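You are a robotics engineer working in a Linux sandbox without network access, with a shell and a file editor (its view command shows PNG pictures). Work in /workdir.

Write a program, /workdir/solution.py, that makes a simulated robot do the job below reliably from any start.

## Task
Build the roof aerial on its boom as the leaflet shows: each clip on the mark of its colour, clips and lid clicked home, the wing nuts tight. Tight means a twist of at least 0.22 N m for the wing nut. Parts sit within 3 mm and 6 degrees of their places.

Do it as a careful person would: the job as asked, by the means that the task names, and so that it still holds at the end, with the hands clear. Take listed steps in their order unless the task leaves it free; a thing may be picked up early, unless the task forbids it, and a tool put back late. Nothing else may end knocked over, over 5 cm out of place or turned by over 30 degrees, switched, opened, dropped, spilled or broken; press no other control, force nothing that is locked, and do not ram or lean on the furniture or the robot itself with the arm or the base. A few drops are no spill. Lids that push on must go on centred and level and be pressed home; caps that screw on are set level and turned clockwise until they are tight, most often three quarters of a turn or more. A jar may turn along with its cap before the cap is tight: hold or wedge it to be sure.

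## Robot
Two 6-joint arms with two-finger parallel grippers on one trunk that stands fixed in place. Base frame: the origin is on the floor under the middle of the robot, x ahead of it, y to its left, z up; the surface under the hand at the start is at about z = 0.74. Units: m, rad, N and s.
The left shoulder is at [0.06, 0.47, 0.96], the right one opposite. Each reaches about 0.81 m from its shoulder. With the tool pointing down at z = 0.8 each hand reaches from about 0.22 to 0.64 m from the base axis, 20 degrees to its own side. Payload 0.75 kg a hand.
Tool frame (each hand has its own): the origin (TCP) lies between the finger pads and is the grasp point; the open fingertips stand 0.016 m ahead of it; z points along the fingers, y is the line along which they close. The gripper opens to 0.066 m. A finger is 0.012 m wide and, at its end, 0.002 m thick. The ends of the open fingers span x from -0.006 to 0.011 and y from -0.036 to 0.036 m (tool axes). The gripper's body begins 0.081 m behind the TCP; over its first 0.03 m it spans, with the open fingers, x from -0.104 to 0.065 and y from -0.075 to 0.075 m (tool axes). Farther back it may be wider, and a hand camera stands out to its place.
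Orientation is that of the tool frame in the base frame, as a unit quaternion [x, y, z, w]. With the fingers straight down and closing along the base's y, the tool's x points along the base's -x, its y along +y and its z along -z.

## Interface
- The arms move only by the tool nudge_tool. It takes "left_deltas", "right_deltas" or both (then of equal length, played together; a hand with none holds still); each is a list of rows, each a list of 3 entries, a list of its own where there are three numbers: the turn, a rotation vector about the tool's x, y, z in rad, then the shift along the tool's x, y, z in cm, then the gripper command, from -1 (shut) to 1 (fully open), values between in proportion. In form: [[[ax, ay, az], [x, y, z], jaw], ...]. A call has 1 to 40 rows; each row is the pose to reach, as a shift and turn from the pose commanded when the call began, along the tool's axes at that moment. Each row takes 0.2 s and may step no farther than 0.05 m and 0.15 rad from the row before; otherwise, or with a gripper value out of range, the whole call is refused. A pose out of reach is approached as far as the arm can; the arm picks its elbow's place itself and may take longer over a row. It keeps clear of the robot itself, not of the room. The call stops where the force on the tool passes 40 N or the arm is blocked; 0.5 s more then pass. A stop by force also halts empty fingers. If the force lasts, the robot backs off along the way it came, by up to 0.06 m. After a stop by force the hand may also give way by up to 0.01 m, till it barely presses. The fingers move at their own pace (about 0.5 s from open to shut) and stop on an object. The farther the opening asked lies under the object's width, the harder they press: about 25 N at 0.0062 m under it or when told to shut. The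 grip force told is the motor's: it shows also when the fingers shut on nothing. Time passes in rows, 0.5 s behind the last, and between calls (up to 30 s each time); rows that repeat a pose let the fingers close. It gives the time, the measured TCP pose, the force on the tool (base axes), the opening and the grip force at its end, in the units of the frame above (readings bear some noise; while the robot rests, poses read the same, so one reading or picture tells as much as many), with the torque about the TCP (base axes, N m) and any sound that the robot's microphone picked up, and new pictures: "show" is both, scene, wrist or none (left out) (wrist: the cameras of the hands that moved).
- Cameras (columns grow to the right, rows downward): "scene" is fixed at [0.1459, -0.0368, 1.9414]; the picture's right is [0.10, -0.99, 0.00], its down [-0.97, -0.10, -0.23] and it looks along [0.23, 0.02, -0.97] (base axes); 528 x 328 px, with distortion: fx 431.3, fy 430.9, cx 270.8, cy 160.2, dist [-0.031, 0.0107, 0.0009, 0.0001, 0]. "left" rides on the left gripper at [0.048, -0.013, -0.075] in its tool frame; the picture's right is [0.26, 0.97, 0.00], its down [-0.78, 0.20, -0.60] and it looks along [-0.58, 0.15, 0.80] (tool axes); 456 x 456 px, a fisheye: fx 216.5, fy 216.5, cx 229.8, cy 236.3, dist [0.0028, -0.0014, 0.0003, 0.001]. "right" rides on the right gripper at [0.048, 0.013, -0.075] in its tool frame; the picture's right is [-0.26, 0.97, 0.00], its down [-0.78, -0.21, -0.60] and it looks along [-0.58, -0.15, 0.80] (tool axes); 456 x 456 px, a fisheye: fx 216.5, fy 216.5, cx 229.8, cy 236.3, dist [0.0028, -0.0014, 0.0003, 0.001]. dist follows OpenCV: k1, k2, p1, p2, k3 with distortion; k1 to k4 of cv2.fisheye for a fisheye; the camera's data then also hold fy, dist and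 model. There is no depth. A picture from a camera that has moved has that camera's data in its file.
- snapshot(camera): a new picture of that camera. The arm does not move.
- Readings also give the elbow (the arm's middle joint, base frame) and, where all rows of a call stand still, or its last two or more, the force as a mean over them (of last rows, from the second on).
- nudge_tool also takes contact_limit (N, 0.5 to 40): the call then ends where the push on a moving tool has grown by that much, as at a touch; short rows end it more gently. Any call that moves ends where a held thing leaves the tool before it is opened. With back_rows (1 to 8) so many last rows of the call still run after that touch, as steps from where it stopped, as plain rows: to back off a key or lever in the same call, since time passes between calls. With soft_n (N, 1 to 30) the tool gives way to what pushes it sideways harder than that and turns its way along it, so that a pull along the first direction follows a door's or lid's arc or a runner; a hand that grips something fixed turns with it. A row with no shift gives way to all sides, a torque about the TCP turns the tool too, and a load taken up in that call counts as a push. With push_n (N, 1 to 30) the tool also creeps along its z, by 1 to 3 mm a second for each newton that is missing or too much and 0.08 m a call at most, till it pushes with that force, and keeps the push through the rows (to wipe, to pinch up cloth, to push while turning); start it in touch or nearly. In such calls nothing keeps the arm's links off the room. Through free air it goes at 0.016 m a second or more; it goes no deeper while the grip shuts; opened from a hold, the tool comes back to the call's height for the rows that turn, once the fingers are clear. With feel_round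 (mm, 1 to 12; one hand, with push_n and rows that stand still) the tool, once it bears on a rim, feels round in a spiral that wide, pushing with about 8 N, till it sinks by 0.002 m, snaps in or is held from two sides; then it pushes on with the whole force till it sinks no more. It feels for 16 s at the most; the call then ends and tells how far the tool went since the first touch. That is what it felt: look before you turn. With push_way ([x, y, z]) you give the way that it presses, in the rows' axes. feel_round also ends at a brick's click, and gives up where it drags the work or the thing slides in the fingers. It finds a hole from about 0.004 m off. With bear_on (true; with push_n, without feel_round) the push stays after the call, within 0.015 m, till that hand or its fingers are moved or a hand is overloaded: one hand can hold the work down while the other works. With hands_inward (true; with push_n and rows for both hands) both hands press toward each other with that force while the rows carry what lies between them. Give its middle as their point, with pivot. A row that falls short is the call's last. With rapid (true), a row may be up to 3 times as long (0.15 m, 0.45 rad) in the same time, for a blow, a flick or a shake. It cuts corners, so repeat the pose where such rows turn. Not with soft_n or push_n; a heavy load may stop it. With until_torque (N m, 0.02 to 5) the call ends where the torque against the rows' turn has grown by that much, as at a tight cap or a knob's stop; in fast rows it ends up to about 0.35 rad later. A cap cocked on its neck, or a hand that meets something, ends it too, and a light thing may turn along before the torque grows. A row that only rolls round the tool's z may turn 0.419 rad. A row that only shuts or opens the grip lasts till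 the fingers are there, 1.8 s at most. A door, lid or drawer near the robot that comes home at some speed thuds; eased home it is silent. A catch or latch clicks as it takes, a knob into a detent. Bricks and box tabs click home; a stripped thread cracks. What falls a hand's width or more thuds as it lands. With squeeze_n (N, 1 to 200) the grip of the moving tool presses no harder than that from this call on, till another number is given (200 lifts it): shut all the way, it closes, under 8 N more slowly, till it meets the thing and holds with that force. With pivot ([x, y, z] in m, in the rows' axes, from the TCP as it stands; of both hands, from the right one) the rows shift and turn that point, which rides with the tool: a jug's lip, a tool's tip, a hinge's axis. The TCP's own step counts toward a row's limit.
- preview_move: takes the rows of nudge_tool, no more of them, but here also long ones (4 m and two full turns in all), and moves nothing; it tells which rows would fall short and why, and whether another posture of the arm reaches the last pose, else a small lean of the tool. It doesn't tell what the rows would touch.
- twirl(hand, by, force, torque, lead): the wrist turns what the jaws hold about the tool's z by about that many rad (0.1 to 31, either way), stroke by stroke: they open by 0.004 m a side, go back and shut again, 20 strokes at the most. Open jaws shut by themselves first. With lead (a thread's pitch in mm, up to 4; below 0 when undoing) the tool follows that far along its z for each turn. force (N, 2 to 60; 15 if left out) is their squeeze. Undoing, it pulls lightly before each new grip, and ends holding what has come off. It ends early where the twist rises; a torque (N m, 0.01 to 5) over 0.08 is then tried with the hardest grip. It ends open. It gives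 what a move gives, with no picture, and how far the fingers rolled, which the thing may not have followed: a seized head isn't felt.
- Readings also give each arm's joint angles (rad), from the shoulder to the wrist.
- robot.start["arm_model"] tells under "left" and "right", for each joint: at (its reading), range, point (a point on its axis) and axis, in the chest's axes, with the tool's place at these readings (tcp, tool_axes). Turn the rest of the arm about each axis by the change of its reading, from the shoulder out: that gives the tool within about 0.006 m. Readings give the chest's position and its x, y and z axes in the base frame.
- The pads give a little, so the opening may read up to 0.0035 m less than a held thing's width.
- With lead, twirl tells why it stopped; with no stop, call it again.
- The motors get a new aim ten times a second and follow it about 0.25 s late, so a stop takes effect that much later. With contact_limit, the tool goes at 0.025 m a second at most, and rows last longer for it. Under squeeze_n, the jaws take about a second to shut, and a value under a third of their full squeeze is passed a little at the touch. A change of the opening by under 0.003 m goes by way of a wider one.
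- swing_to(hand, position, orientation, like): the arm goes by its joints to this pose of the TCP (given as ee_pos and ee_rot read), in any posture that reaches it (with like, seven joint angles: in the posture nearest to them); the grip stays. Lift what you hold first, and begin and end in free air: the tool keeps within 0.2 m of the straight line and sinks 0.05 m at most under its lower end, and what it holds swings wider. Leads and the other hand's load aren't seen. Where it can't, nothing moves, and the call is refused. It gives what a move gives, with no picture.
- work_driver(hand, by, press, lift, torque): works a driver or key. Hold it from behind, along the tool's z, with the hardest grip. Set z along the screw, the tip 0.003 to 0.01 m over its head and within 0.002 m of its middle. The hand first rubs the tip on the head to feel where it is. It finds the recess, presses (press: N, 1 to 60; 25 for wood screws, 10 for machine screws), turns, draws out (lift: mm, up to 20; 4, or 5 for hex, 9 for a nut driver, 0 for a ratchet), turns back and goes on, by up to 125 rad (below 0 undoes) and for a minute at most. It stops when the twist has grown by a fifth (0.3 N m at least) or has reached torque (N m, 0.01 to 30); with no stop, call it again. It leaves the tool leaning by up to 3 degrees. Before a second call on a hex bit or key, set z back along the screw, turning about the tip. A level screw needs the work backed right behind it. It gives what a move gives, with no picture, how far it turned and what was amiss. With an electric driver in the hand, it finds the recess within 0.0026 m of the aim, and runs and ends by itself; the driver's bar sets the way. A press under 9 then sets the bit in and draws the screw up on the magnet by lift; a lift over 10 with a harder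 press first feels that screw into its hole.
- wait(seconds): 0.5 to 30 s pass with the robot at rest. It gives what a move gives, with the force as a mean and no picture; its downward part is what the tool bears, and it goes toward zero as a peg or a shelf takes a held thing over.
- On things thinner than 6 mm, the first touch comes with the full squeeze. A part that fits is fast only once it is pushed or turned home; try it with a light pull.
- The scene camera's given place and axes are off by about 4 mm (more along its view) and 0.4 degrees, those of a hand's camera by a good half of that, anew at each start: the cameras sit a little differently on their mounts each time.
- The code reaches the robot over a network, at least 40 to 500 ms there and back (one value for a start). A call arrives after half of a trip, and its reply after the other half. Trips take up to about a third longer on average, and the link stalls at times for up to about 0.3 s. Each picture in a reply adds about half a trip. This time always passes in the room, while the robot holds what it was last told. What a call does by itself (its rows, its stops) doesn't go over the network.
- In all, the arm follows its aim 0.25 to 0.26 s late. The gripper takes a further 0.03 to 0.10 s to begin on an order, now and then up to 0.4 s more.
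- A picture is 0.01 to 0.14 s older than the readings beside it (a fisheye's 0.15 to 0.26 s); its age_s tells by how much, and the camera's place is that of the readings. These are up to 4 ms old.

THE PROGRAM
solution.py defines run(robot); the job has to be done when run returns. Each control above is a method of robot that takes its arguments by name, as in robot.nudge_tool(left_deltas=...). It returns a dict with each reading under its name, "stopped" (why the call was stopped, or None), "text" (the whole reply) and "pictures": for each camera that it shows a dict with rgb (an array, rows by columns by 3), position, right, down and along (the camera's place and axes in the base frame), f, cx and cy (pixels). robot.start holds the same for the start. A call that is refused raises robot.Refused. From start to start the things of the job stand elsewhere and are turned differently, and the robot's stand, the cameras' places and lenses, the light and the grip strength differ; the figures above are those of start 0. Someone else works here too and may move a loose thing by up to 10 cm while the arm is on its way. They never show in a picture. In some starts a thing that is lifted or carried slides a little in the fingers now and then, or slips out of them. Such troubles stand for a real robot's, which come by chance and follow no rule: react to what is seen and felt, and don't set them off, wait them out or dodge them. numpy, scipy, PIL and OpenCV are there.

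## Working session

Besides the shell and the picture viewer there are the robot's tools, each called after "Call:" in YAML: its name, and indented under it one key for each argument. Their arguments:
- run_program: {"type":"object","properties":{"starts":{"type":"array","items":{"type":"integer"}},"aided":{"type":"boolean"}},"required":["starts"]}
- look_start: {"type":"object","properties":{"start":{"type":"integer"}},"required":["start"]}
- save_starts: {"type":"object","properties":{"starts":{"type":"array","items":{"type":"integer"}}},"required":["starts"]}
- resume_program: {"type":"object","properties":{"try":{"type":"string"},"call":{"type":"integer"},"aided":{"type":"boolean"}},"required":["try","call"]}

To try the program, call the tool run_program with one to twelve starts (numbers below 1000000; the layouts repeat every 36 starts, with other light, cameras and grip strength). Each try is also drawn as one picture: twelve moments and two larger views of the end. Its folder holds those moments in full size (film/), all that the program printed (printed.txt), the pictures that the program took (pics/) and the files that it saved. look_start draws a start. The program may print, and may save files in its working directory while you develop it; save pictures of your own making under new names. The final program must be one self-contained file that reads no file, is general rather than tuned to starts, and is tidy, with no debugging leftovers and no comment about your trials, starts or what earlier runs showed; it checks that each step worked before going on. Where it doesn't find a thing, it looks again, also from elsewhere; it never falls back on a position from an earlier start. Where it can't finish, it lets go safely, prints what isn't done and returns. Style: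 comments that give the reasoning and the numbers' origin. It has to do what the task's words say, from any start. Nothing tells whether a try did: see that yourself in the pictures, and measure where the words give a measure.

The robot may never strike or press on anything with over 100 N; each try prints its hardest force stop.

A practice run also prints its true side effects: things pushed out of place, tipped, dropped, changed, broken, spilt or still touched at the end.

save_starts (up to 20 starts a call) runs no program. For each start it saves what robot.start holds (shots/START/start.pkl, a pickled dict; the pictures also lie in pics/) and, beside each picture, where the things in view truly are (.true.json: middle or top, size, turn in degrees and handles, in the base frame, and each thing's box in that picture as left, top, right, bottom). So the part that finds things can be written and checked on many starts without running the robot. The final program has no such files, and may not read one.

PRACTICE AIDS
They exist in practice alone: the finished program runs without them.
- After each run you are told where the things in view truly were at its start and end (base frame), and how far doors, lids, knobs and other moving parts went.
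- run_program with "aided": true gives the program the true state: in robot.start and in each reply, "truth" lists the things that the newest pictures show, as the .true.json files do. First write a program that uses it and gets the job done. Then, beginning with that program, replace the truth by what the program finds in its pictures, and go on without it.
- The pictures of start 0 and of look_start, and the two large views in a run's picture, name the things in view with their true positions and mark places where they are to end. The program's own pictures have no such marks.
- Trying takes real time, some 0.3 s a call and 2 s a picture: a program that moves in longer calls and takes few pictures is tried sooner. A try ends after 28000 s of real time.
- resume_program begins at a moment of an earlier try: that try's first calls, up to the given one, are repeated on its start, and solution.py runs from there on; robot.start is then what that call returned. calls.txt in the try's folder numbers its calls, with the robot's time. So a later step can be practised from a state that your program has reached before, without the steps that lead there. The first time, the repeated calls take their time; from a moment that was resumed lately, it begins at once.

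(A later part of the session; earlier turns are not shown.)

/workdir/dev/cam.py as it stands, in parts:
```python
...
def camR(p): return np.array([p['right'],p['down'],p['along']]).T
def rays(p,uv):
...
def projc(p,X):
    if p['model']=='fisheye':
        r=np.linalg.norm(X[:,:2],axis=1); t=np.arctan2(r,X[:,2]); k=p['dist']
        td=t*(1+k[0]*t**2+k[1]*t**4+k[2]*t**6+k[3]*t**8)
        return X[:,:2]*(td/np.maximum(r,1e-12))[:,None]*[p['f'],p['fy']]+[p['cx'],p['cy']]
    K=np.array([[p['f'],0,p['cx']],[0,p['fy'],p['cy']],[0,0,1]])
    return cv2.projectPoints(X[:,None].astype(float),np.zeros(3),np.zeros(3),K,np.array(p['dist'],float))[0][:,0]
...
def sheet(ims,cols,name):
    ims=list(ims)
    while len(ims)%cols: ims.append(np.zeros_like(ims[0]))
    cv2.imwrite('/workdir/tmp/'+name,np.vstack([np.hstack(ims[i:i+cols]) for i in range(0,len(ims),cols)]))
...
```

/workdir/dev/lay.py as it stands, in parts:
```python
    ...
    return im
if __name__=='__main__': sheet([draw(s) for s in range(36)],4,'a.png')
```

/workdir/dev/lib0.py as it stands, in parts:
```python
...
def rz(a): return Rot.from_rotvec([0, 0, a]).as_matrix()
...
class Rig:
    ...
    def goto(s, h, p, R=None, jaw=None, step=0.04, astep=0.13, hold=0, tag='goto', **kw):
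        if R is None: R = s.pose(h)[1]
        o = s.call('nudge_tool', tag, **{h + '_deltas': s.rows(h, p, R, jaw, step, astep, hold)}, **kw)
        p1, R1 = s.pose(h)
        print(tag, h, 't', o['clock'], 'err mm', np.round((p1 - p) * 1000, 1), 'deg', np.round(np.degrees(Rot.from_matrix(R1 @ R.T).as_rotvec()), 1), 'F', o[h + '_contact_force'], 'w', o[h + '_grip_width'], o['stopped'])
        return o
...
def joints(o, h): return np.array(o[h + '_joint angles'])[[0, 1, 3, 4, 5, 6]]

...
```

View /workdir/tmp/a.png

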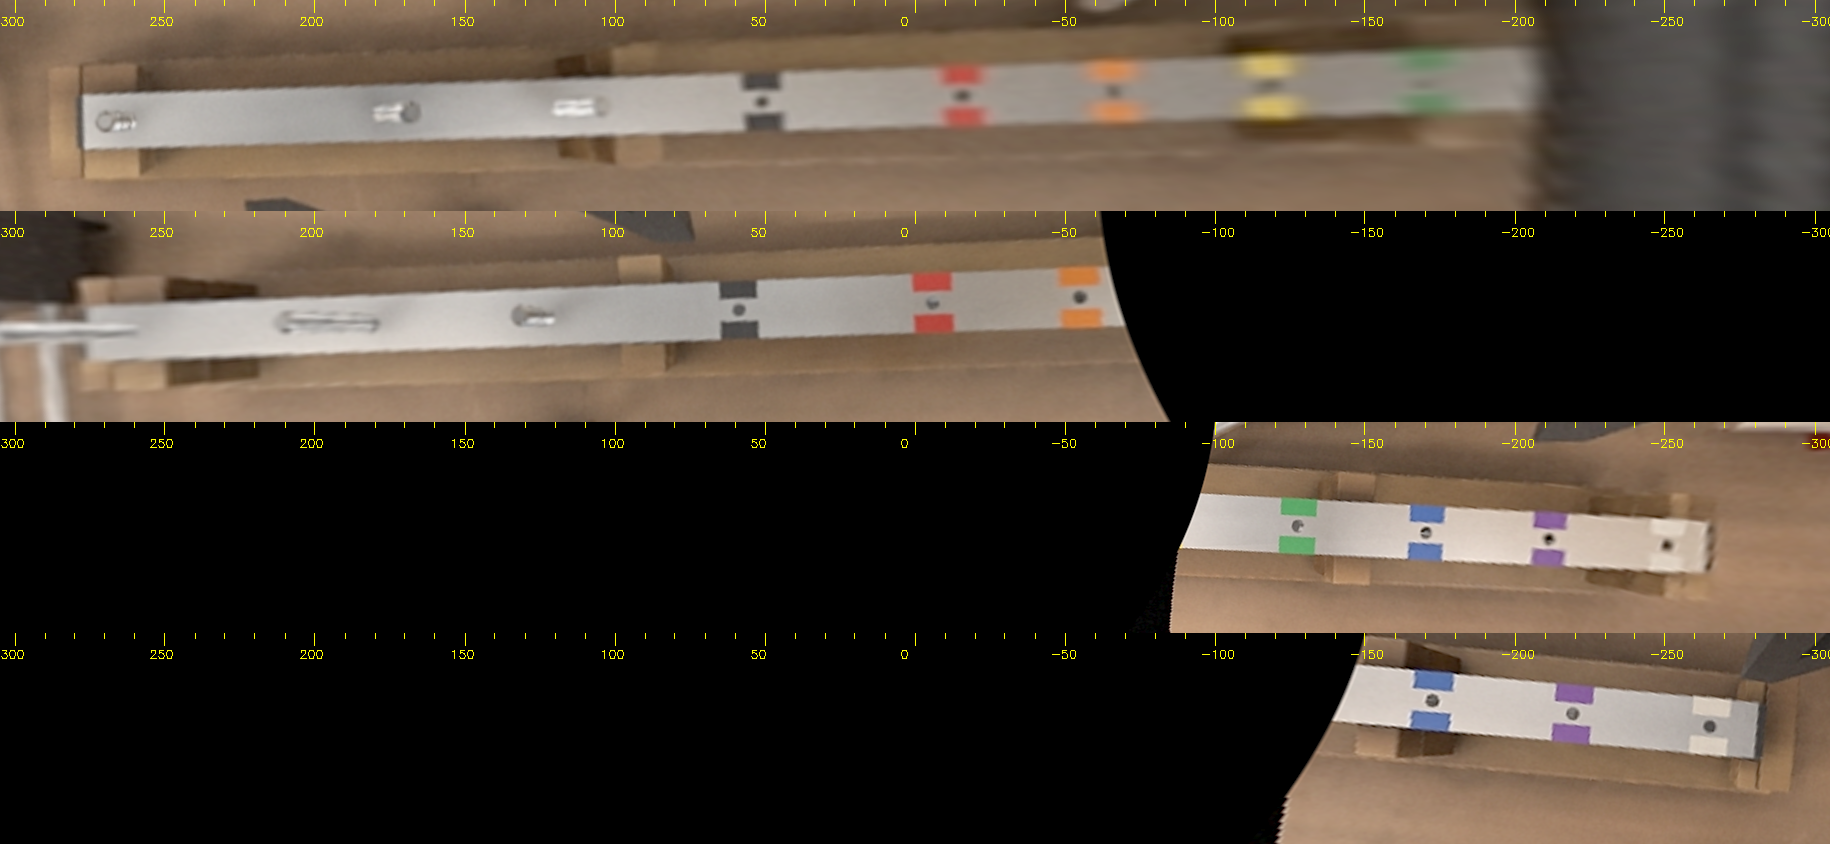

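```bash
cd /workdir/dev && cat > geo.py <<'EOF'
import numpy as np, cv2
from scipy.spatial.transform import Rotation as Rot
from cam import projc, rays, camR
from lib0 import rz, rx, ry
MM=1e-3
def loft(a,b,paint):
    return (np.array(a,float)*MM,np.array(b,float)*MM,paint)
def prism(outline,axis,lo,hi,paint):
    o=np.array(outline,float)
    return loft(np.insert(o,axis,lo,1),np.insert(o,axis,hi,1),paint)
def box(x0,x1,y0,y1,z0,z1,paint):
    return prism([(x0,y0),(x1,y0),(x1,y1),(x0,y1)],2,z0,z1,paint)
def rod(a,b,r,paint,n=20):
    a=np.array(a,float);b=np.array(b,float);d=(b-a)/np.linalg.norm(b-a)
    u=np.cross(d,[0,0,1.]) if abs(d[2])<.9 else np.array([1.,0,0]); u/=np.linalg.norm(u); v=np.cross(d,u)
    t=np.arange(n)*2*np.pi/n; ring=r*1.008*(np.outer(np.cos(t),u)+np.outer(np.sin(t),v))
    return loft(a+ring,b+ring,paint)
def disc(x,y,z,r,paint): return rod((x,y,z-.1),(x,y,z+.02),r,paint)
class Model:
    def __init__(s,solids):
        s.solids=solids; N=[];D=[];A=[];B=[];F=[];s.first=[];s.paint=[];ES=[]
        k=0
        for si,(a,b,paint) in enumerate(solids):
            n=len(a); a2=np.roll(a,-1,0); b2=np.roll(b,-1,0); c=(a.mean(0)+b.mean(0))/2
            nn=np.vstack([np.cross(a2-b,b2-a),np.cross(a[1]-a[0],a[2]-a[0]),np.cross(b[1]-b[0],b[2]-b[0])])
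            on=np.vstack([(a+b+a2+b2)/4,a[0],b[0]])
            nn/=np.linalg.norm(nn,axis=1)[:,None]; nn*=np.sign(((on-c)*nn).sum(1))[:,None]
            i=np.arange(n)
            N.append(nn);D.append((nn*on).sum(1));A+=[a,a,b];B+=[b,a2,b2]
            F+=[k+np.c_[i,(i-1)%n],k+np.c_[i,np.full(n,n)],k+np.c_[i,np.full(n,n+1)]]
            ES+=[si]*(3*n)
            s.first.append(k); s.paint.append(paint); k+=n+2
        s.N=np.vstack(N);s.D=np.concatenate(D);s.A=np.vstack(A);s.B=np.vstack(B);s.F=np.vstack(F);s.first=np.array(s.first);s.paint=np.array(s.paint);s.ES=np.array(ES)
        s.owner=np.repeat(np.arange(len(solids)),np.diff(np.r_[s.first,k]))
        s.lo=s.A.min(0);s.hi=s.A.max(0)
    def cast(s,o,d):
        T=np.full(len(d),np.inf);S=np.zeros(len(d),int);Nn=np.zeros((len(d),3))
        with np.errstate(all='ignore'):
            t1=(s.lo-o)/d;t2=(s.hi-o)/d
            m=np.flatnonzero(np.maximum(np.minimum(t1,t2).max(1),0)<np.maximum(t1,t2).min(1))
            if not len(m): return T,S,Nn
            den=d[m]@s.N.T; t=(s.D-s.N@o)/den
        tin=np.where(den<0,t,-np.inf); a=np.maximum.reduceat(tin,s.first,1); b=np.minimum.reduceat(np.where(den>=0,t,np.inf),s.first,1)
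        a=np.where((a<b)&(a>0),a,np.inf); k=a.argmin(1)
        T[m]=a.min(1);S[m]=k;Nn[m]=s.N[np.where(s.owner==k[:,None],tin,-np.inf).argmax(1)]
        return T,S,Nn
P0=dict(dx=14,dz=12.5,dleg=9.2,dr=4,drz=20,dy=8,dtop=27,
  bw=9,m0=65,m1=5,m2=-40,m3=-85,m4=-130,m5=-175,m6=-220,m7=-265,ml=6,mi=3,md=8,hr=2.2,s0=265,s1=181,s2=125,sr=3,st=75,st2=66,be=280,
  px=25,py=20,pz=12.5,ptop=36,pw=3,pf=24,gx=15,gy=10,pr=3,pry=13,prz=19,pl=105,
  lx=25,ly=20,lz0=6,lz1=15,lkr=5,lkz=25,
  sy=55,sx=16,sz=16,sv1=22,sv0=8,svz=7,sh=42,shr=3.5,
  ty=55,tx=13,tt=2.5,tv1=21,tv0=9,tz=15,th=42,thr=3.5,
  fx=150,fy=13,fz0=18,fz1=21,fhr=3.5,
  nr=7.5,nz=11,nhr=3,nt=2,n0y=5,n0z=3,n1y=14,n1z=9,n2y=17,n2z=17,n3y=14.5,n3z=22,n4y=10,n4z=21,n5y=5,n5z=11)
COLS=['red','orange','yellow','green','blue','purple','white']
def director(p,i):
    c=COLS[i];L=92-4*i
    return [box(-p['dx'],p['dx'],-p['dy'],p['dy'],p['dz'],p['dtop'],c),rod((-L,0,p['drz']),(L,0,p['drz']),p['dr'],'rod')]+\
      [box(s*p['dleg'],s*p['dx'],-p['dy'],p['dy'],0,p['dz'],c) for s in(1,-1)]
def boom(p):
    w=p['bw'];S=[box(-w,w,-p['be'],p['be'],30,48,'alu')]
    for i,c in enumerate(['black']+COLS):
        y=p['m%d'%i]
        S+=[box(s*p['mi'],s*(w+.1),y-p['ml'],y+p['ml'],48-p['md'],48.1,c) for s in(1,-1)]+[disc(0,y,48,p['hr'],'hole')]
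    for i in range(3): S.append(rod((0,p['s%d'%i],47),(0,p['s%d'%i],p['st' if i<2 else 'st2']),p['sr'],'rod'))
    for s in(1,-1): S+=[box(-9,9,s*p['be'],s*282,30,48,'black'),box(-18,18,s*282.5,s*292,10,42,'wood')]
    S.append(box(-22,22,-292,292,0,10,'wood'))
    for y,l in((272,10),(95,7),(-152.5,7)): S.append(box(-18,18,y-l,y+l,10,42,'wood'))
    S.append(box(-18,18,-282,-276,10,42,'wood'))
    return S
def dipole(p):
    x,y,w=p['px'],p['py'],p['pw']
    S=[box(-x,x,-y,y,p['pz'],p['pf']-1,'black'),box(-p['gx'],p['gx'],-p['gy'],p['gy'],p['pf']-2,p['pf'],'board')]
    for s in(1,-1):
        S+=[box(s*(x-w),s*x,-y,y,p['pf']-1,p['ptop'],'black'),box(-x,x,s*(y-w),s*y,p['pf']-1,p['ptop'],'black'),box(s*9.2,s*14,-15,15,0,p['pz'],'black'),
            rod((-p['pl'],s*p['pry'],p['prz']),(p['pl'],s*p['pry'],p['prz']),p['pr'],'rod')]
        a=np.linspace(-np.pi/2,np.pi/2,6);Q=np.c_[s*(p['pl']+p['pry']*np.cos(a)),p['pry']*np.sin(a),np.full(6,p['prz'])]
        S+=[rod(u,v,p['pr'],'rod') for u,v in zip(Q,Q[1:])]
    return S
def lid(p):
    return [box(-p['lx'],p['lx'],-p['ly'],p['ly'],p['lz0'],p['lz1'],'grey'),box(-21.7,21.7,-16.7,16.7,0,p['lz0'],'grey'),rod((0,0,10),(0,0,p['lkz']),p['lkr'],'rod')]
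def saddle(p):
    S=[box(-p['sx'],p['sx'],-p['sv0'],p['sv0'],0,p['svz'],'black')]
    for s in(1,-1):
        S+=[prism([(s*p['sv0'],0),(s*p['sy'],0),(s*p['sy'],p['sz']),(s*p['sv1'],p['sz']),(s*p['sv0'],p['svz'])],0,-p['sx'],p['sx'],'black'),disc(0,s*p['sh'],p['sz'],p['shr'],'hole')]
    return S
def strap(p):
    t=p['tt'];z=p['tz'];x=p['tx'];S=[box(-x,x,-p['tv0'],p['tv0'],z-t,z,'brass')]
    for s in(1,-1):
        S+=[box(-x,x,s*(p['tv1']-1),s*p['ty'],0,t,'brass'),prism([(s*p['tv0'],z),(s*p['tv1'],t),(s*(p['tv1']-1),0),(s*(p['tv0']-1),z-t)],0,-x,x,'brass'),disc(0,s*p['th'],t,p['thr'],'hole')]
    return S
def reflector(p):
    return [box(-p['fx'],p['fx'],-p['fy'],p['fy'],p['fz0'],p['fz1'],'alu'),disc(0,0,p['fz1'],p['fhr'],'hole'),box(-14,14,-13,13,12.5,p['fz0'],'black')]+[box(s*9.2,s*14,-13,13,0,12.5,'black') for s in(1,-1)]
def nut(p):
    return [rod((0,0,0),(0,0,p['nz']),p['nr'],'steel'),disc(0,0,p['nz'],p['nhr'],'hole')]+[prism([(s*p['n%dy'%i],p['n%dz'%i]) for i in range(6)],0,-p['nt'],p['nt'],'steel') for s in(1,-1)]
def build(name,p):
    if name.endswith('director'): return Model(director(p,COLS.index(name.split()[0])))
    return Model({'aerial boom':boom,'folded dipole':dipole,'dipole lid':lid,'mast saddle':saddle,'mast strap':strap,'flat reflector':reflector,'wing nut':nut}[name](p))
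def fingers(w,g=1.0):
    S=[]
    for s in(1,-1):
        y=w*500-g
        r=lambda x0,x1,t,z:[(x0-g,s*y,z),(x1+g,s*y,z),(x1+g,s*(y+t+2*g),z),(x0-g,s*(y+t+2*g),z)]
        S+=[loft(r(-6,6,2,16+g),r(-26,13,26,-36),'finger'),loft(r(-26,13,26,-36),r(-44,19,40,-81),'finger'),box(-30,30,s*(y+22),s*(y+60),-81,-36,'finger')]
    S.append(box(-104,40,-75,75,-111,-79,'finger'))
    return Model(S)
def T(R,p):
    M=np.eye(4);M[:3,:3]=R;M[:3,3]=p;return M
def inv(M): return T(M[:3,:3].T,-M[:3,:3].T@M[:3,3])
def ap(M,X): return X@M[:3,:3].T+M[:3,3]
def dT(v): return T(Rot.from_rotvec(v[3:]).as_matrix(),v[:3])
def castall(bodies,d):
    Tm=np.full(len(d),np.inf);B=np.full(len(d),-1);Pn=np.full(len(d),'none',dtype='U8');Nn=np.zeros((len(d),3))
    for i,(m,M) in enumerate(bodies):
        t,s,n=m.cast(-M[:3,:3].T@M[:3,3],d@M[:3,:3]);k=t<Tm
        Tm[k]=t[k];B[k]=i;Pn[k]=m.paint[s[k]];Nn[k]=n[k]@M[:3,:3].T
    return Tm,B,Pn,Nn
def samples(pic,bodies,which,step=3.,off=1.):
    """bodies: (model, cam<-body). returns visible edge samples"""
    out=[]
    for bi in which:
        m,M=bodies[bi];o=-M[:3,:3].T@M[:3,3];front=(m.N@o>m.D)[m.F]
        sharp=(m.N[m.F[:,0]]*m.N[m.F[:,1]]).sum(1)<.9
        ln=np.linalg.norm(m.B-m.A,axis=1)
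        e=np.flatnonzero(((front.sum(1)==1)|(front.all(1)&sharp))&(ln>3e-4))
        n=np.ceil(ln[e]/1e-3).astype(int);E=np.repeat(e,n);t=(np.arange(len(E))-np.repeat(np.cumsum(n)-n,n)+.5)/np.repeat(n,n)
        X=ap(M,m.A[E]+(m.B-m.A)[E]*t[:,None]);dX=((m.B-m.A)[E]/np.repeat(n,n)[:,None])@M[:3,:3].T
        u=projc(pic,X);du=projc(pic,X+dX)-u;l=np.linalg.norm(du,axis=1)
        k=(np.diff(np.floor(np.r_[0,np.cumsum(l)]/step))>0)&(np.linalg.norm(u-[pic['cx'],pic['cy']],axis=1)<232)&(u>5).all(1)&(u<450).all(1)
        out.append((np.full(k.sum(),bi),E[k],t[k],X[k],u[k],(du/l[:,None])[k][:,::-1]*[1,-1]))
    b,E,t,X,u,n=[np.concatenate(a) for a in zip(*out)]
    d=np.linalg.norm(X,axis=1);N=len(d)
    Tm,B,Pn,Nn=castall(bodies,np.vstack([X/d[:,None],rays(pic,u-off*n),rays(pic,u+off*n)]))
    vis=Tm[:N]>d-4e-4
    t1,t2,p1,p2=Tm[N:2*N],Tm[2*N:],Pn[N:2*N],Pn[2*N:]
    with np.errstate(all='ignore'):
        k=vis&((p1!=p2)|((Nn[N:2*N]*Nn[2*N:]).sum(1)<.9)&(p1!='none'))&(np.minimum(t1,t2)>d-.006)&(p1!='finger')&(p2!='finger')
    return dict(b=b[k],E=E[k],t=t[k],X=X[k],u=u[k],n=n[k],p1=p1[k],p2=p2[k],n1=Nn[N:2*N][k],n2=Nn[2*N:][k])
def profile(img,u,n,s):
    q=(u[:,None]+n[:,None]*s[None,:,None]).astype(np.float32)
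    return cv2.remap(img,q[...,0],q[...,1],cv2.INTER_CUBIC,borderMode=cv2.BORDER_REPLICATE)
def overlay(pic,pts,k=2,roi=None,col=(0,255,0),gamma=.7,im=None):
    if im is None: im=cv2.resize((255*(pic['rgb'][...,::-1]/255.)**gamma).astype(np.uint8),None,fx=k,fy=k,interpolation=cv2.INTER_CUBIC)
    for x,y in pts:
        cv2.circle(im,(int(((x+.5)*k-.5)*8),int(((y+.5)*k-.5)*8)),4,col,-1,cv2.LINE_AA,3)
    if roi: im=im[roi[1]*k:roi[3]*k,roi[0]*k:roi[2]*k]
    return im
def thingT(t): return T(rz(np.radians(t['yaw']+90)),[t['centre'][0],t['centre'][1],0.74])
EOF
python3 -c "
from geo import *
from cam import *
import time
L=pickle.load(open('../runs/006_start0/log.pkl','rb'));L7=pickle.load(open('../runs/007_start0/log.pkl','rb'))
S=[]
for o,h in ((L[68][2],'left'),([x for x in L7 if x[0]=='lift white director'][0][2],'right')):
    p=o['pictures'][h];C=inv(T(camR(p),p['position']));H=T(Rot.from_quat(o[h+'_ee_rot']).as_matrix(),o[h+'_ee_pos'])
    B=[(build(t['name'],P0),C@thingT(t)) for t in L[0][2]['truth']]
    f=fingers(o[h+'_grip_width']);f.paint[:]='x'
    B.append((f,C@H));t0=time.time()
    s=samples(p,B,range(len(B)));print(time.time()-t0,len(s['u']))
    S.append(overlay(p,s['u']))
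sheet(S,2,'a.png')
"
```

```text
0.09437870979309082 1775
0.035419464111328125 592
```

View /workdir/tmp/a.png

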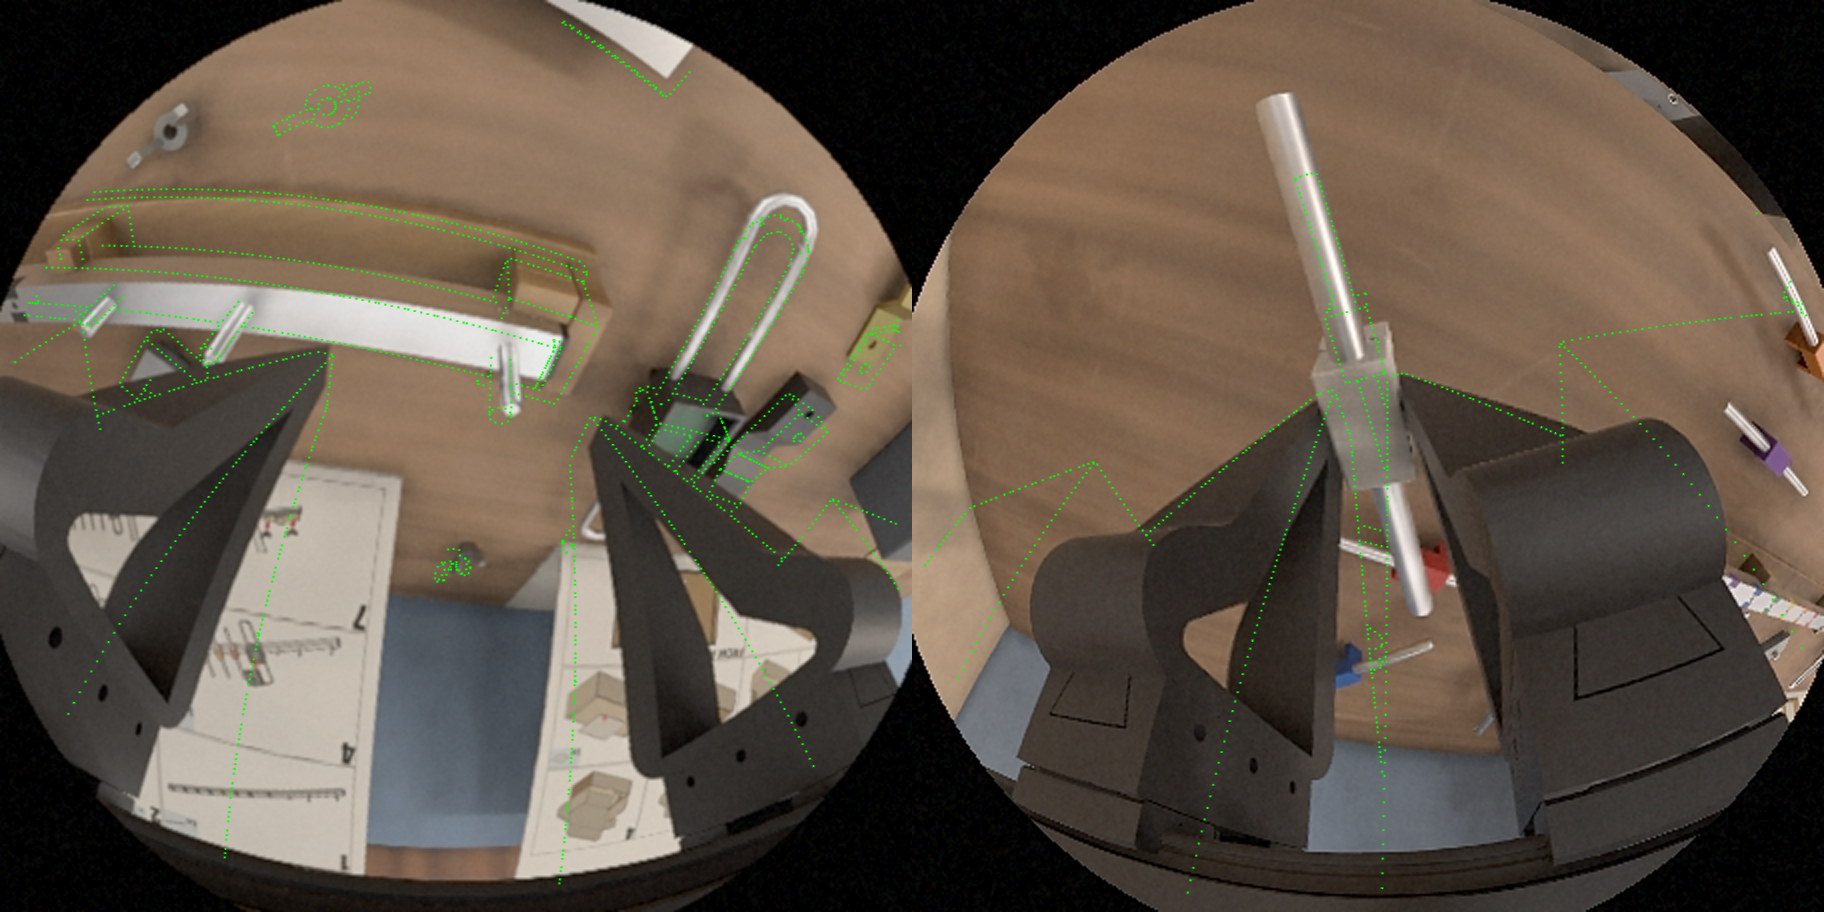

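```bash
cd /workdir/dev && python3 -c "
from geo import *
from cam import *
np.set_printoptions(suppress=True,precision=1)
L=pickle.load(open('../runs/006_start0/log.pkl','rb'));L7=pickle.load(open('../runs/007_start0/log.pkl','rb'))
def ray(o,h,uv,side):
    p=o['pictures'][h];M=inv(T(Rot.from_quat(o[h+'_ee_rot']).as_matrix(),o[h+'_ee_pos']))@T(camR(p),p['position'])
    d=M[:3,:3]@rays(p,(np.array(uv)+.5)/2-.5)[0];c=M[:3,3].copy()
    d[1]*=side;c[1]*=side;c[1]-=o[h+'_grip_width']/2
    return c,d
a=L[68][2];b=[x for x in L7 if x[0]=='lift white director'][0][2]
def tri(n,*uv):
    R=[ray(o,h,u,s) for (o,h,s),u in zip(((a,'left',-1),(a,'left',1),(b,'right',-1),(b,'right',1)),uv) if u]
    A=sum(np.eye(3)-np.outer(d,d) for c,d in R);x=np.linalg.solve(A,sum((np.eye(3)-np.outer(d,d))@c for c,d in R))
    print(n,x*1000,np.array([np.linalg.norm(np.cross(x-c,d)) for c,d in R])*1000)
tri('tip+',(327,348),(603,416))
tri('tip-',(328,382),(588,448))
tri('base-',(178,724),(637,772),(1325-912,775))
tri('apex',(290,400),(625,485))
tri('s1',(55,636),(801,719),(1200-912,733))
tri('s2',(102,693),(741,756),(1253-912,765))
tri('s3',(138,728),(690,781),(1292-912,787))
tri('holec-',(168,703),(661,757),(1311-912,752))
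tri('holec+',(68,530),(815,645),(1183-912,640))
tri('bump',(36,515),(850,610),(1143-912,620),(1472-912,500))
tri('bumpout',None,(898,615),(1031-912,600),(1715-912,480))
tri('root-',(138,795),(678,838),(1308-912,845),(1525-912,830))
tri('root+',None,None,(1142-912,800),(1545-912,802))
tri('root+out',None,None,(1020-912,755),(1785-912,700))
tri('knee',(75,447),(820,572),(1185-912,525),(1450-912,470))
tri('kneeout',None,(850,558),(1140-912,532),(1578-912,433))
"
```

```text
tip+ [10.5 -0.7 11.4] [0.1 0.1]
tip- [ 3.9 -2.7  7.5] [0.7 0.7]
base- [-20.8   5.4 -58.7] [0.4 0.1 0.4]
apex [ 6.6  0.8 -8.2] [1. 1.]
s1 [ 16.7   3.5 -65.1] [1.  0.3 0.9]
s2 [  5.2   4.1 -64.8] [0.8 0.4 0.9]
s3 [ -6.5   4.6 -64.5] [0.7 0.4 0.8]
holec- [-11.4   4.1 -58.3] [0.6 0.5 1. ]
holec+ [ 22.8   2.9 -58.8] [1.1 0.1 1. ]
bump [ 26.5   6.4 -57.6] [2.7 0.9 2.3 3.6]
bumpout [ 25.9  25.7 -56.2] [1.3 1.9 0.8]
root- [-18.2   8.2 -71.9] [0.8 1.8 2.1 1.6]
root+ [ 14.3   9.3 -71.6] [0.1 0.1]
root+out [ 14.7  30.2 -70.8] [0.2 0.2]
knee [ 26.7   5.7 -50.4] [2.8 0.4 3.4 1.5]
kneeout [ 25.8  16.1 -46.4] [2.4 4.5 2.4]
```

```bash
cd /workdir/dev && python3 - <<'EOF'
import re
s=open('geo.py').read()
a=s.index('def fingers'); b=s.index('def T(')
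s=s[:a]+'''def fingers(w,g=1.0):
    S=[]
    for s in(1,-1):
        y=w*500
        r=lambda x0,x1,y0,y1,z:[(x0-g,s*(y+y0-g),z),(x1+g,s*(y+y0-g),z),(x1+g,s*(y+y1+g),z),(x0-g,s*(y+y1+g),z)]
        S+=[loft(r(-4,8,0,2,16+g),r(-21,25,4.5,24,-58),'finger'),loft(r(-21,31,5,33,-58),r(-21,20,6,33,-81),'finger'),loft(r(12,25,5,30,-47),r(8,32,5,32,-58),'finger')]
    S.append(box(-104,20,-75,75,-111,-75.5,'finger'))
    return Model(S)
'''+s[b:]
s+='''
def measure(img,u,n,R,sig):
    s=np.arange(-R-1.,R+1.01,.5);P=profile(img,u,n,s)
    t=n[:,::-1]*[1,-1];P=(P+profile(img,u+t,n,s)+profile(img,u-t,n,s))/3
    G=np.linalg.norm(P[:,2:]-P[:,:-2],axis=2);s=s[1:-1]
    pk=(G[:,1:-1]>=G[:,2:])&(G[:,1:-1]>=G[:,:-2])
    sc=pk*np.minimum(G[:,1:-1],30)*np.exp(-.5*(s[1:-1]/sig)**2);k=sc.argmax(1)+1;i=np.arange(len(u))
    a,b,c=G[i,k-1],G[i,k],G[i,k+1]
    return s[k]+.25*np.clip((a-c)/np.minimum(a-2*b+c,-1e-6),-1,1),np.where(sc.max(1)>0,b,0)
def dproj(pic,X,n):
    u=projc(pic,X);return np.stack([((projc(pic,X+e*1e-6)-u)*n).sum(1)*1e6 for e in np.eye(3)],1)
'''
open('geo.py','w').write(s)
EOF
cat > ba1.py <<'EOF'
from geo import *
from cam import *
from lib0 import *
np.set_printoptions(suppress=True,precision=1,linewidth=200)
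L=pickle.load(open('../runs/006_start0/log.pkl','rb'))
MOD={t['name']:build(t['name'],P0) for t in L[0][2]['truth']}
V=[];state=list(L[0][2]['truth'])
for i,(tag,kw,o) in enumerate(L):
    for t in o['truth']:
        c=[k for k,x in enumerate(state) if x['name']==t['name']]
        if c: state[min(c,key=lambda k:np.linalg.norm(np.subtract(state[k]['centre'],t['centre'])))]=t
    if isinstance(tag,dict):
        for h in tag:
            if h in o['pictures']:
                p=o['pictures'][h]
                V.append(dict(i=i,h=h,tag=tag[h],pic=p,H=T(Rot.from_quat(o[h+'_ee_rot']).as_matrix(),o[h+'_ee_pos']),C0=T(Rot.from_matrix(camR(p)).as_matrix(),p['position']),q=joints(o,h),things=list(state),F=o[h+'_contact_force']))
def fit(v,C,sched):
    p=v['pic'];img=cv2.GaussianBlur(p['rgb'].astype(np.float32),(0,0),.7)
    for R,sig in sched:
        B=[(MOD[t['name']],inv(C)@thingT(t)) for t in v['things']]+[(fingers(.066),inv(v['C0'])@v['H'])]
        s=samples(p,B,range(len(B)-1))
        k=(np.linalg.norm(s['X'],axis=1)<.35)&~(np.isin(s['p1'],['wood','none'])&np.isin(s['p2'],['wood','none']));X,u,n=s['X'][k],s['u'][k],s['n'][k]
        if R>15:
            ss=np.arange(-R*1.5,R*1.5+1);P=profile(img,u,n,ss);G=np.minimum(np.linalg.norm(np.gradient(P,axis=1),axis=2),20)
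            G=cv2.dilate(G,np.ones((1,3)));best=(-1,)
            g=dproj(p,X,n);J=np.cross(X,g);a=np.radians(np.arange(-6,6.1,.4));W=np.stack(np.meshgrid(a,a,a[5:-5:2]),-1).reshape(-1,3)
            sc=G[np.arange(len(u))[:,None],np.clip(np.round(J@W.T-ss[0]).astype(int),0,len(ss)-1)].sum(0)
            C=C@inv(dT(np.r_[0,0,0,W[sc.argmax()]]));continue
        r,st=measure(img,u,n,R,sig);g=dproj(p,X,n);J=np.c_[g,np.cross(X,g)];x=np.zeros(6)
        w0=np.clip(st/15,0,1)**2
        for it in range(8):
            w=w0/(1+((r-J@x)/(sig/2))**2)**2
            x=np.linalg.solve(J.T@(J*w[:,None])+np.diag([1/.002**2]*3+[1/.01**2]*3)*sig**2,J.T@(w*r))
        C=C@inv(dT(x))
    return C,((abs(r-J@x)<1)&(st>8)).mean()
if __name__=='__main__':
  for v in V:
    v['C'],v['qual']=fit(v,v['C0'],[(24,0),(10,6),(8,4),(6,3),(4,2),(3,1.5)])
    Ht=v['C']@inv(v['C0'])@v['H'];E=inv(v['H'])@Ht
    if v['i']%4==0: print(v['i'],v['h'],v['tag'],'%.2f'%v['qual'],'base',(Ht[:3,3]-v['H'][:3,3])*1000,np.degrees(v['H'][:3,:3]@Rot.from_matrix(E[:3,:3]).as_rotvec()),'tool',E[:3,3]*1000,np.degrees(Rot.from_matrix(E[:3,:3]).as_rotvec()))
  pickle.dump(V,open('../tmp/V.pkl','wb'))
EOF
time python3 ba1.py | sort -k2,2 -s
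```

```text
4 left strap 0.61 base [ 1.8  0.4 -0.5] [ 1.7 -0.4 -2.7] tool [-1.1  1.6  0.1] [-2.3  1.   2. ]
8 left strap 0.69 base [-2.   1.7 -4.2] [ 1.1  0.5 -3. ] tool [-1.4  2.6  4. ] [-2.2 -0.5  2.4]
12 left saddle 0.48 base [2.5 0.5 0.9] [ 2.5 -0.2 -2.2] tool [-0.7 -2.5 -0.8] [ 0.9 -2.5  2. ]
20 left saddle 0.53 base [ 1.4 -0.4 -0.3] [ 2.1 -0.2 -1.8] tool [-1.3  0.7 -0.2] [-2.2  1.4  1. ]
24 left dipole 0.39 base [-0.8 -1.2 -1.9] [ 0.6  1.2 -2. ] tool [-0.6 -0.8  2.2] [1.8 0.5 1.5]
28 left dipole 0.58 base [ 1.1 -4.4 -0.2] [ 1.9 -0.5 -2.5] tool [-1.  -4.4  0.6] [-1.1 -0.4  2.9]
40 left nut 0.78 base [ 0.9  1.5 -4.8] [ 2.3 -0.9 -1.9] tool [-2.5  1.5  4.2] [-2.8 -0.9  1. ]
44 left nut 0.80 base [ 2.9 -1.5 -1.8] [ 2.  -1.4 -2. ] tool [-1.9  3.   1.1] [-1.9  2.1  1.4]
52 left refl 0.89 base [-3.5 -2.3 -4.9] [ 1.4 -1.5 -2.9] tool [-0.8 -3.4  5.5] [-0.6  1.6  3.2]
64 left boom 0.68 base [-1.9  1.6 -3.1] [ 2.3 -0.9 -1.6] tool [-0.9 -1.7  3.5] [2.6 1.  0.9]
68 left boom 0.66 base [ 2.4 -2.7 -1.2] [ 2.  -1.2 -2.6] tool [-2.  -2.7  1.8] [-1.2 -1.2  3. ]
72 left boom 0.74 base [ 2.2 -0.3  0.1] [ 2.3 -1.9 -1.6] tool [ 0.1 -2.2 -0.2] [ 2.1 -2.4  1. ]
76 left boom 0.77 base [-2.4 -2.3 -4.4] [ 1.9 -1.1 -1.9] tool [-1.  -2.3  4.9] [-0.4  1.9  2.1]
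80 left boom 0.72 base [ 0.2 -1.7 -3.5] [ 1.6 -1.3 -2. ] tool [-1.1  1.8  3.2] [0.7 1.5 2.4]
84 left boom 0.70 base [ 1.4  1.4 -2. ] [ 2.4 -1.8 -0.9] tool [-0.9 -1.3  2.4] [ 1.8 -2.5  0.4]
4 right white 0.50 base [-0.7  2.8 -1.5] [1.7 2.7 5. ] tool [ 2.1 -0.8  2.4] [ 4.3  1.7 -3.7]
8 right white 0.57 base [-0.3 -1.9  3.1] [-2.1  1.6  3.6] tool [ 1.4 -1.9 -2.8] [ 3.2  1.6 -2.6]
12 right white 0.71 base [-1.6  4.2 -1.8] [-1.6  1.4  5.6] tool [-1.3  4.   2.4] [-1.6  2.2 -5.4]
20 right red 0.61 base [-0.5 -1.9  3.4] [-2.6  1.7  2.8] tool [ 2.8 -0.9 -2.6] [ 1.4  3.  -2.4]
24 right red 0.71 base [-0.2  1.6 -1.5] [-3.   1.8  4.3] tool [0.6 1.6 1.4] [ 1.8  1.9 -4.9]
28 right red 0.80 base [ 3.6 -2.   3.5] [-1.1  2.2  3.7] tool [-2.8  3.7 -2.8] [ 1.  -1.2 -4.1]
40 right purple 0.46 base [ 3.1 -2.3  0.4] [-3.8  0.5  2.3] tool [-3.1 -2.3  0.5] [ 3.   0.4 -3.3]
44 right purple 0.60 base [-1.7 -2.7 -3. ] [-2.4  0.3  5. ] tool [3.4 1.8 2.1] [-1.8  2.4 -4.7]
52 right orange 0.53 base [-1.  -3.2 -1.6] [-4.   0.6  2.6] tool [ 3.3 -1.5  0.7] [ 1.5  3.3 -3.1]
64 right boom 0.60 base [-0.8 -1.1 -0.7] [-1.2  1.6  5.3] tool [-1.3 -0.7  0.3] [ 3.2 -1.4 -4.4]
68 right boom 0.63 base [ 1.5 -5.3  1.5] [-2.5 -0.3  3. ] tool [ 5.5 -1.3  0.4] [ 1.2  2.5 -2.7]
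72 right boom 0.77 base [-0.6 -3.9 -3.3] [-2.3 -0.1  4.6] tool [4.7 0.7 2. ] [-1.4  2.3 -4.4]
76 right boom 0.74 base [-0.4  0.6 -2.3] [-2.9  0.4  4.7] tool [-0.2 -0.4  2.3] [ 1.8 -3.  -4.3]
real	0m36.524s
user	1m7.309s
sys	0m3.743s
```

```bash
cd /workdir/dev && cat > ba2.py <<'EOF'
import os; os.environ['OPENBLAS_NUM_THREADS']='1'
from geo import *
from cam import *
import sys
np.set_printoptions(suppress=True,precision=1,linewidth=200)
V=pickle.load(open('../tmp/V.pkl','rb'))
P=dict(P0);names=list(P)
key=lambda t:(t['name'],tuple(t['centre']),t['yaw'])
OB={}
for v in V:
    for t in v['things']: OB.setdefault(key(t),[thingT(t),np.zeros(3)])
ok={k:i for i,k in enumerate(OB)}
nP=len(P);nO=3*len(OB);N=nP+nO+6*len(V)
for R,sig in [(8,4),(6,3),(5,2.5),(4,2),(3,1.5),(3,1.2),(2,1.),(2,1.)]:
    MOD={n:build(n,P) for n in set(k[0] for k in OB)}
    DM={n:[] for n in MOD}
    for j,a in enumerate(names):
        for n in MOD:
            m=build(n,{**P,a:P[a]+.01})
            if abs(m.A-MOD[n].A).max()+abs(m.B-MOD[n].B).max()>1e-9: DM[n].append((j,(m.A-MOD[n].A)*100,(m.B-MOD[n].B)*100))
    H=np.zeros((N,N));g_=np.zeros(N);res=[]
    for vi,v in enumerate(V):
        p=v['pic'];img=cv2.GaussianBlur(p['rgb'].astype(np.float32),(0,0),.5)
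        B=[(MOD[t['name']],inv(v['C'])@OB[key(t)][0]) for t in v['things']]+[(fingers(.066,2),inv(v['C0'])@v['H'])]
        s=samples(p,B,range(len(B)-1))
        k=(np.linalg.norm(s['X'],axis=1)<.3)&~(np.isin(s['p1'],['wood','none'])&np.isin(s['p2'],['wood','none']))&(np.linalg.norm(s['u']-[p['cx'],p['cy']],axis=1)<228)
        s={a:b[k] for a,b in s.items()}
        r,st=measure(img,s['u'],s['n'],R,sig);g=dproj(p,s['X'],s['n'])
        J=np.zeros((len(r),nP+nO+6));J[:,-6:]=np.c_[g,np.cross(s['X'],g)]
        for bi,t in enumerate(v['things']):
            m=s['b']==bi
            if not m.any(): continue
            M=B[bi][1];gb=g[m]@M[:3,:3];Xb=ap(inv(M),s['X'][m]);o=nP+3*ok[key(t)]
            J[m,o:o+3]=np.c_[gb[:,:2],np.cross(Xb,gb)[:,2]]
            near=np.linalg.norm(s['X'][m],axis=1)<.19
            for j,dA,dB in DM[t['name']]:
                E=s['E'][m];tt=s['t'][m][:,None];J[m,j]=(gb*(dA[E]*(1-tt)+dB[E]*tt)).sum(1)
        w=np.clip(st/20,0,1)**2/(1+(r/(sig/1.5))**2)**2/(3*sig**2)
        w[(s['p1']=='rod')|(s['p2']=='rod')]*=.3
        idx=np.r_[np.arange(nP+nO),nP+nO+6*vi+np.arange(6)]
        H[np.ix_(idx,idx)]+=J.T@(J*w[:,None]);g_[idx]+=J.T@(w*r);res.append(r[st>10]);v['qual']=((abs(r)<1)&(st>8)).mean()
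        v['info']=J[:,-6:].T@(J[:,-6:]*w[:,None])
    pr=np.r_[np.full(nP,1/3.**2),np.tile([1/.0003**2,1/.0003**2,1/.005**2],len(OB)),np.tile([1/.004**2]*3+[1/.02**2]*3,len(V))]
    x0=np.r_[[P[a]-P0[a] for a in names],np.concatenate([o[1] for o in OB.values()]),np.zeros(6*len(V))]
    x=np.linalg.solve(H+np.diag(pr),g_-pr*x0)*1.3
    for j,a in enumerate(names): P[a]+=x[j]
    for k,i in ok.items():
        d=x[nP+3*i:nP+3*i+3];OB[k][1]+=d;OB[k][0]=OB[k][0]@dT(np.r_[d[:2],0,0,0,d[2]])
    for vi,v in enumerate(V): v['C']=v['C']@inv(dT(x[nP+nO+6*vi:][:6]))
    res=np.concatenate(res);print(R,len(res),np.median(abs(res)))
print({a:round(float(P[a]),1) for a in P})
pickle.dump((V,P,OB),open('../tmp/V2.pkl','wb'))
EOF
time python3 ba2.py; cat > ov.py <<'EOF'
from geo import *
from cam import *
V,P,OB=pickle.load(open('../tmp/V2.pkl','rb'))
key=lambda t:(t['name'],tuple(t['centre']),t['yaw'])
def show(i,h,name,off=(0,0,.012),half=50,k=4):
    v=[v for v in V if v['i']==i and v['h']==h][0];p=v['pic']
    B=[(build(t['name'],P),inv(v['C'])@OB[key(t)][0]) for t in v['things']]
    s=samples(p,B+[(fingers(.066,2),inv(v['C0'])@v['H'])],range(len(B)),step=2)
    j=[j for j,t in enumerate(v['things']) if name in t['name']][0]
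    c=np.clip(projc(p,ap(B[j][1],np.array([off])))[0].astype(int),half,456-half)
    return cv2.resize(overlay(p,s['u'],k,(c[0]-half,c[1]-half,c[0]+half,c[1]+half)),(400,400),interpolation=cv2.INTER_AREA)
if __name__=='__main__':
  sheet([show(6,'right','white'),show(24,'left','folded',half=66,k=3),show(12,'left','saddle',half=100,k=2),show(2,'left','strap',half=100,k=2),show(38,'left','nut',half=33,k=6),show(58,'left','lid'),show(53,'left','refl'),show(68,'left','boom',(0,.25,.04),half=66,k=3),show(75,'left','boom',(0,.13,.04),half=100,k=2),show(66,'right','boom',(0,-.25,.04),half=100,k=2),show(77,'right','boom',(0,-.13,.04),half=100,k=2),show(68,'left','folded',(-.08,0,.02),half=66,k=3)],4,'a.png')
EOF
python3 ov.py
```

```text
8 81451 0.4702163338661194
6 80511 0.28924785554409027
5 80004 0.23811857402324677
4 79514 0.2090315744280815
3 78729 0.18246489763259888
3 78412 0.1648317128419876
2 77635 0.1564239263534546
2 77660 0.15148869901895523
{'dx': 14.3, 'dz': 12.4, 'dleg': 9.3, 'dr': 2.5, 'drz': 21.7, 'dy': 7.8, 'dtop': 26.5, 'bw': 9.1, 'm0': 60.0, 'm1': -0.0, 'm2': -44.1, 'm3': -88.1, 'm4': -132.1, 'm5': -176.2, 'm6': -220.2, 'm7': -264.2, 'ml': 6.0, 'mi': 3.5, 'md': 8.0, 'hr': 1.9, 's0': 264.4, 's1': 180.2, 's2': 122.6, 'sr': 2.7, 'st': 74.2, 'st2': 65.0, 'be': 279.3, 'px': 25.0, 'py': 20.0, 'pz': 12.8, 'ptop': 35.7, 'pw': 3.7, 'pf': 25.6, 'gx': 16.0, 'gy': 11.0, 'pr': 2.0, 'pry': 13.9, 'prz': 19.2, 'pl': 103.0, 'lx': 24.9, 'ly': 19.8, 'lz0': 6.6, 'lz1': 14.4, 'lkr': 4.6, 'lkz': 24.2, 'sy': 55.0, 'sx': 16.0, 'sz': 15.8, 'sv1': 20.0, 'sv0': 6.1, 'svz': 5.7, 'sh': 42.0, 'shr': 3.1, 'ty': 55.2, 'tx': 13.1, 'tt': 2.9, 'tv1': 20.3, 'tv0': 9.1, 'tz': 14.8, 'th': 42.1, 'thr': 3.2, 'fx': 150.1, 'fy': 13.2, 'fz0': 20.8, 'fz1': 20.7, 'fhr': 3.5, 'nr': 7.5, 'nz': 9.9, 'nhr':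 2.9, 'nt': 2.0, 'n0y': 5.9, 'n0z': 2.1, 'n1y': 16.5, 'n1z': 10.5, 'n2y': 16.6, 'n2z': 19.1, 'n3y': 14.1, 'n3z': 21.8, 'n4y': 9.0, 'n4z': 20.3, 'n5y': 5.9, 'n5z': 11.4}
real	0m59.450s
user	0m55.127s
sys	0m2.848s
```

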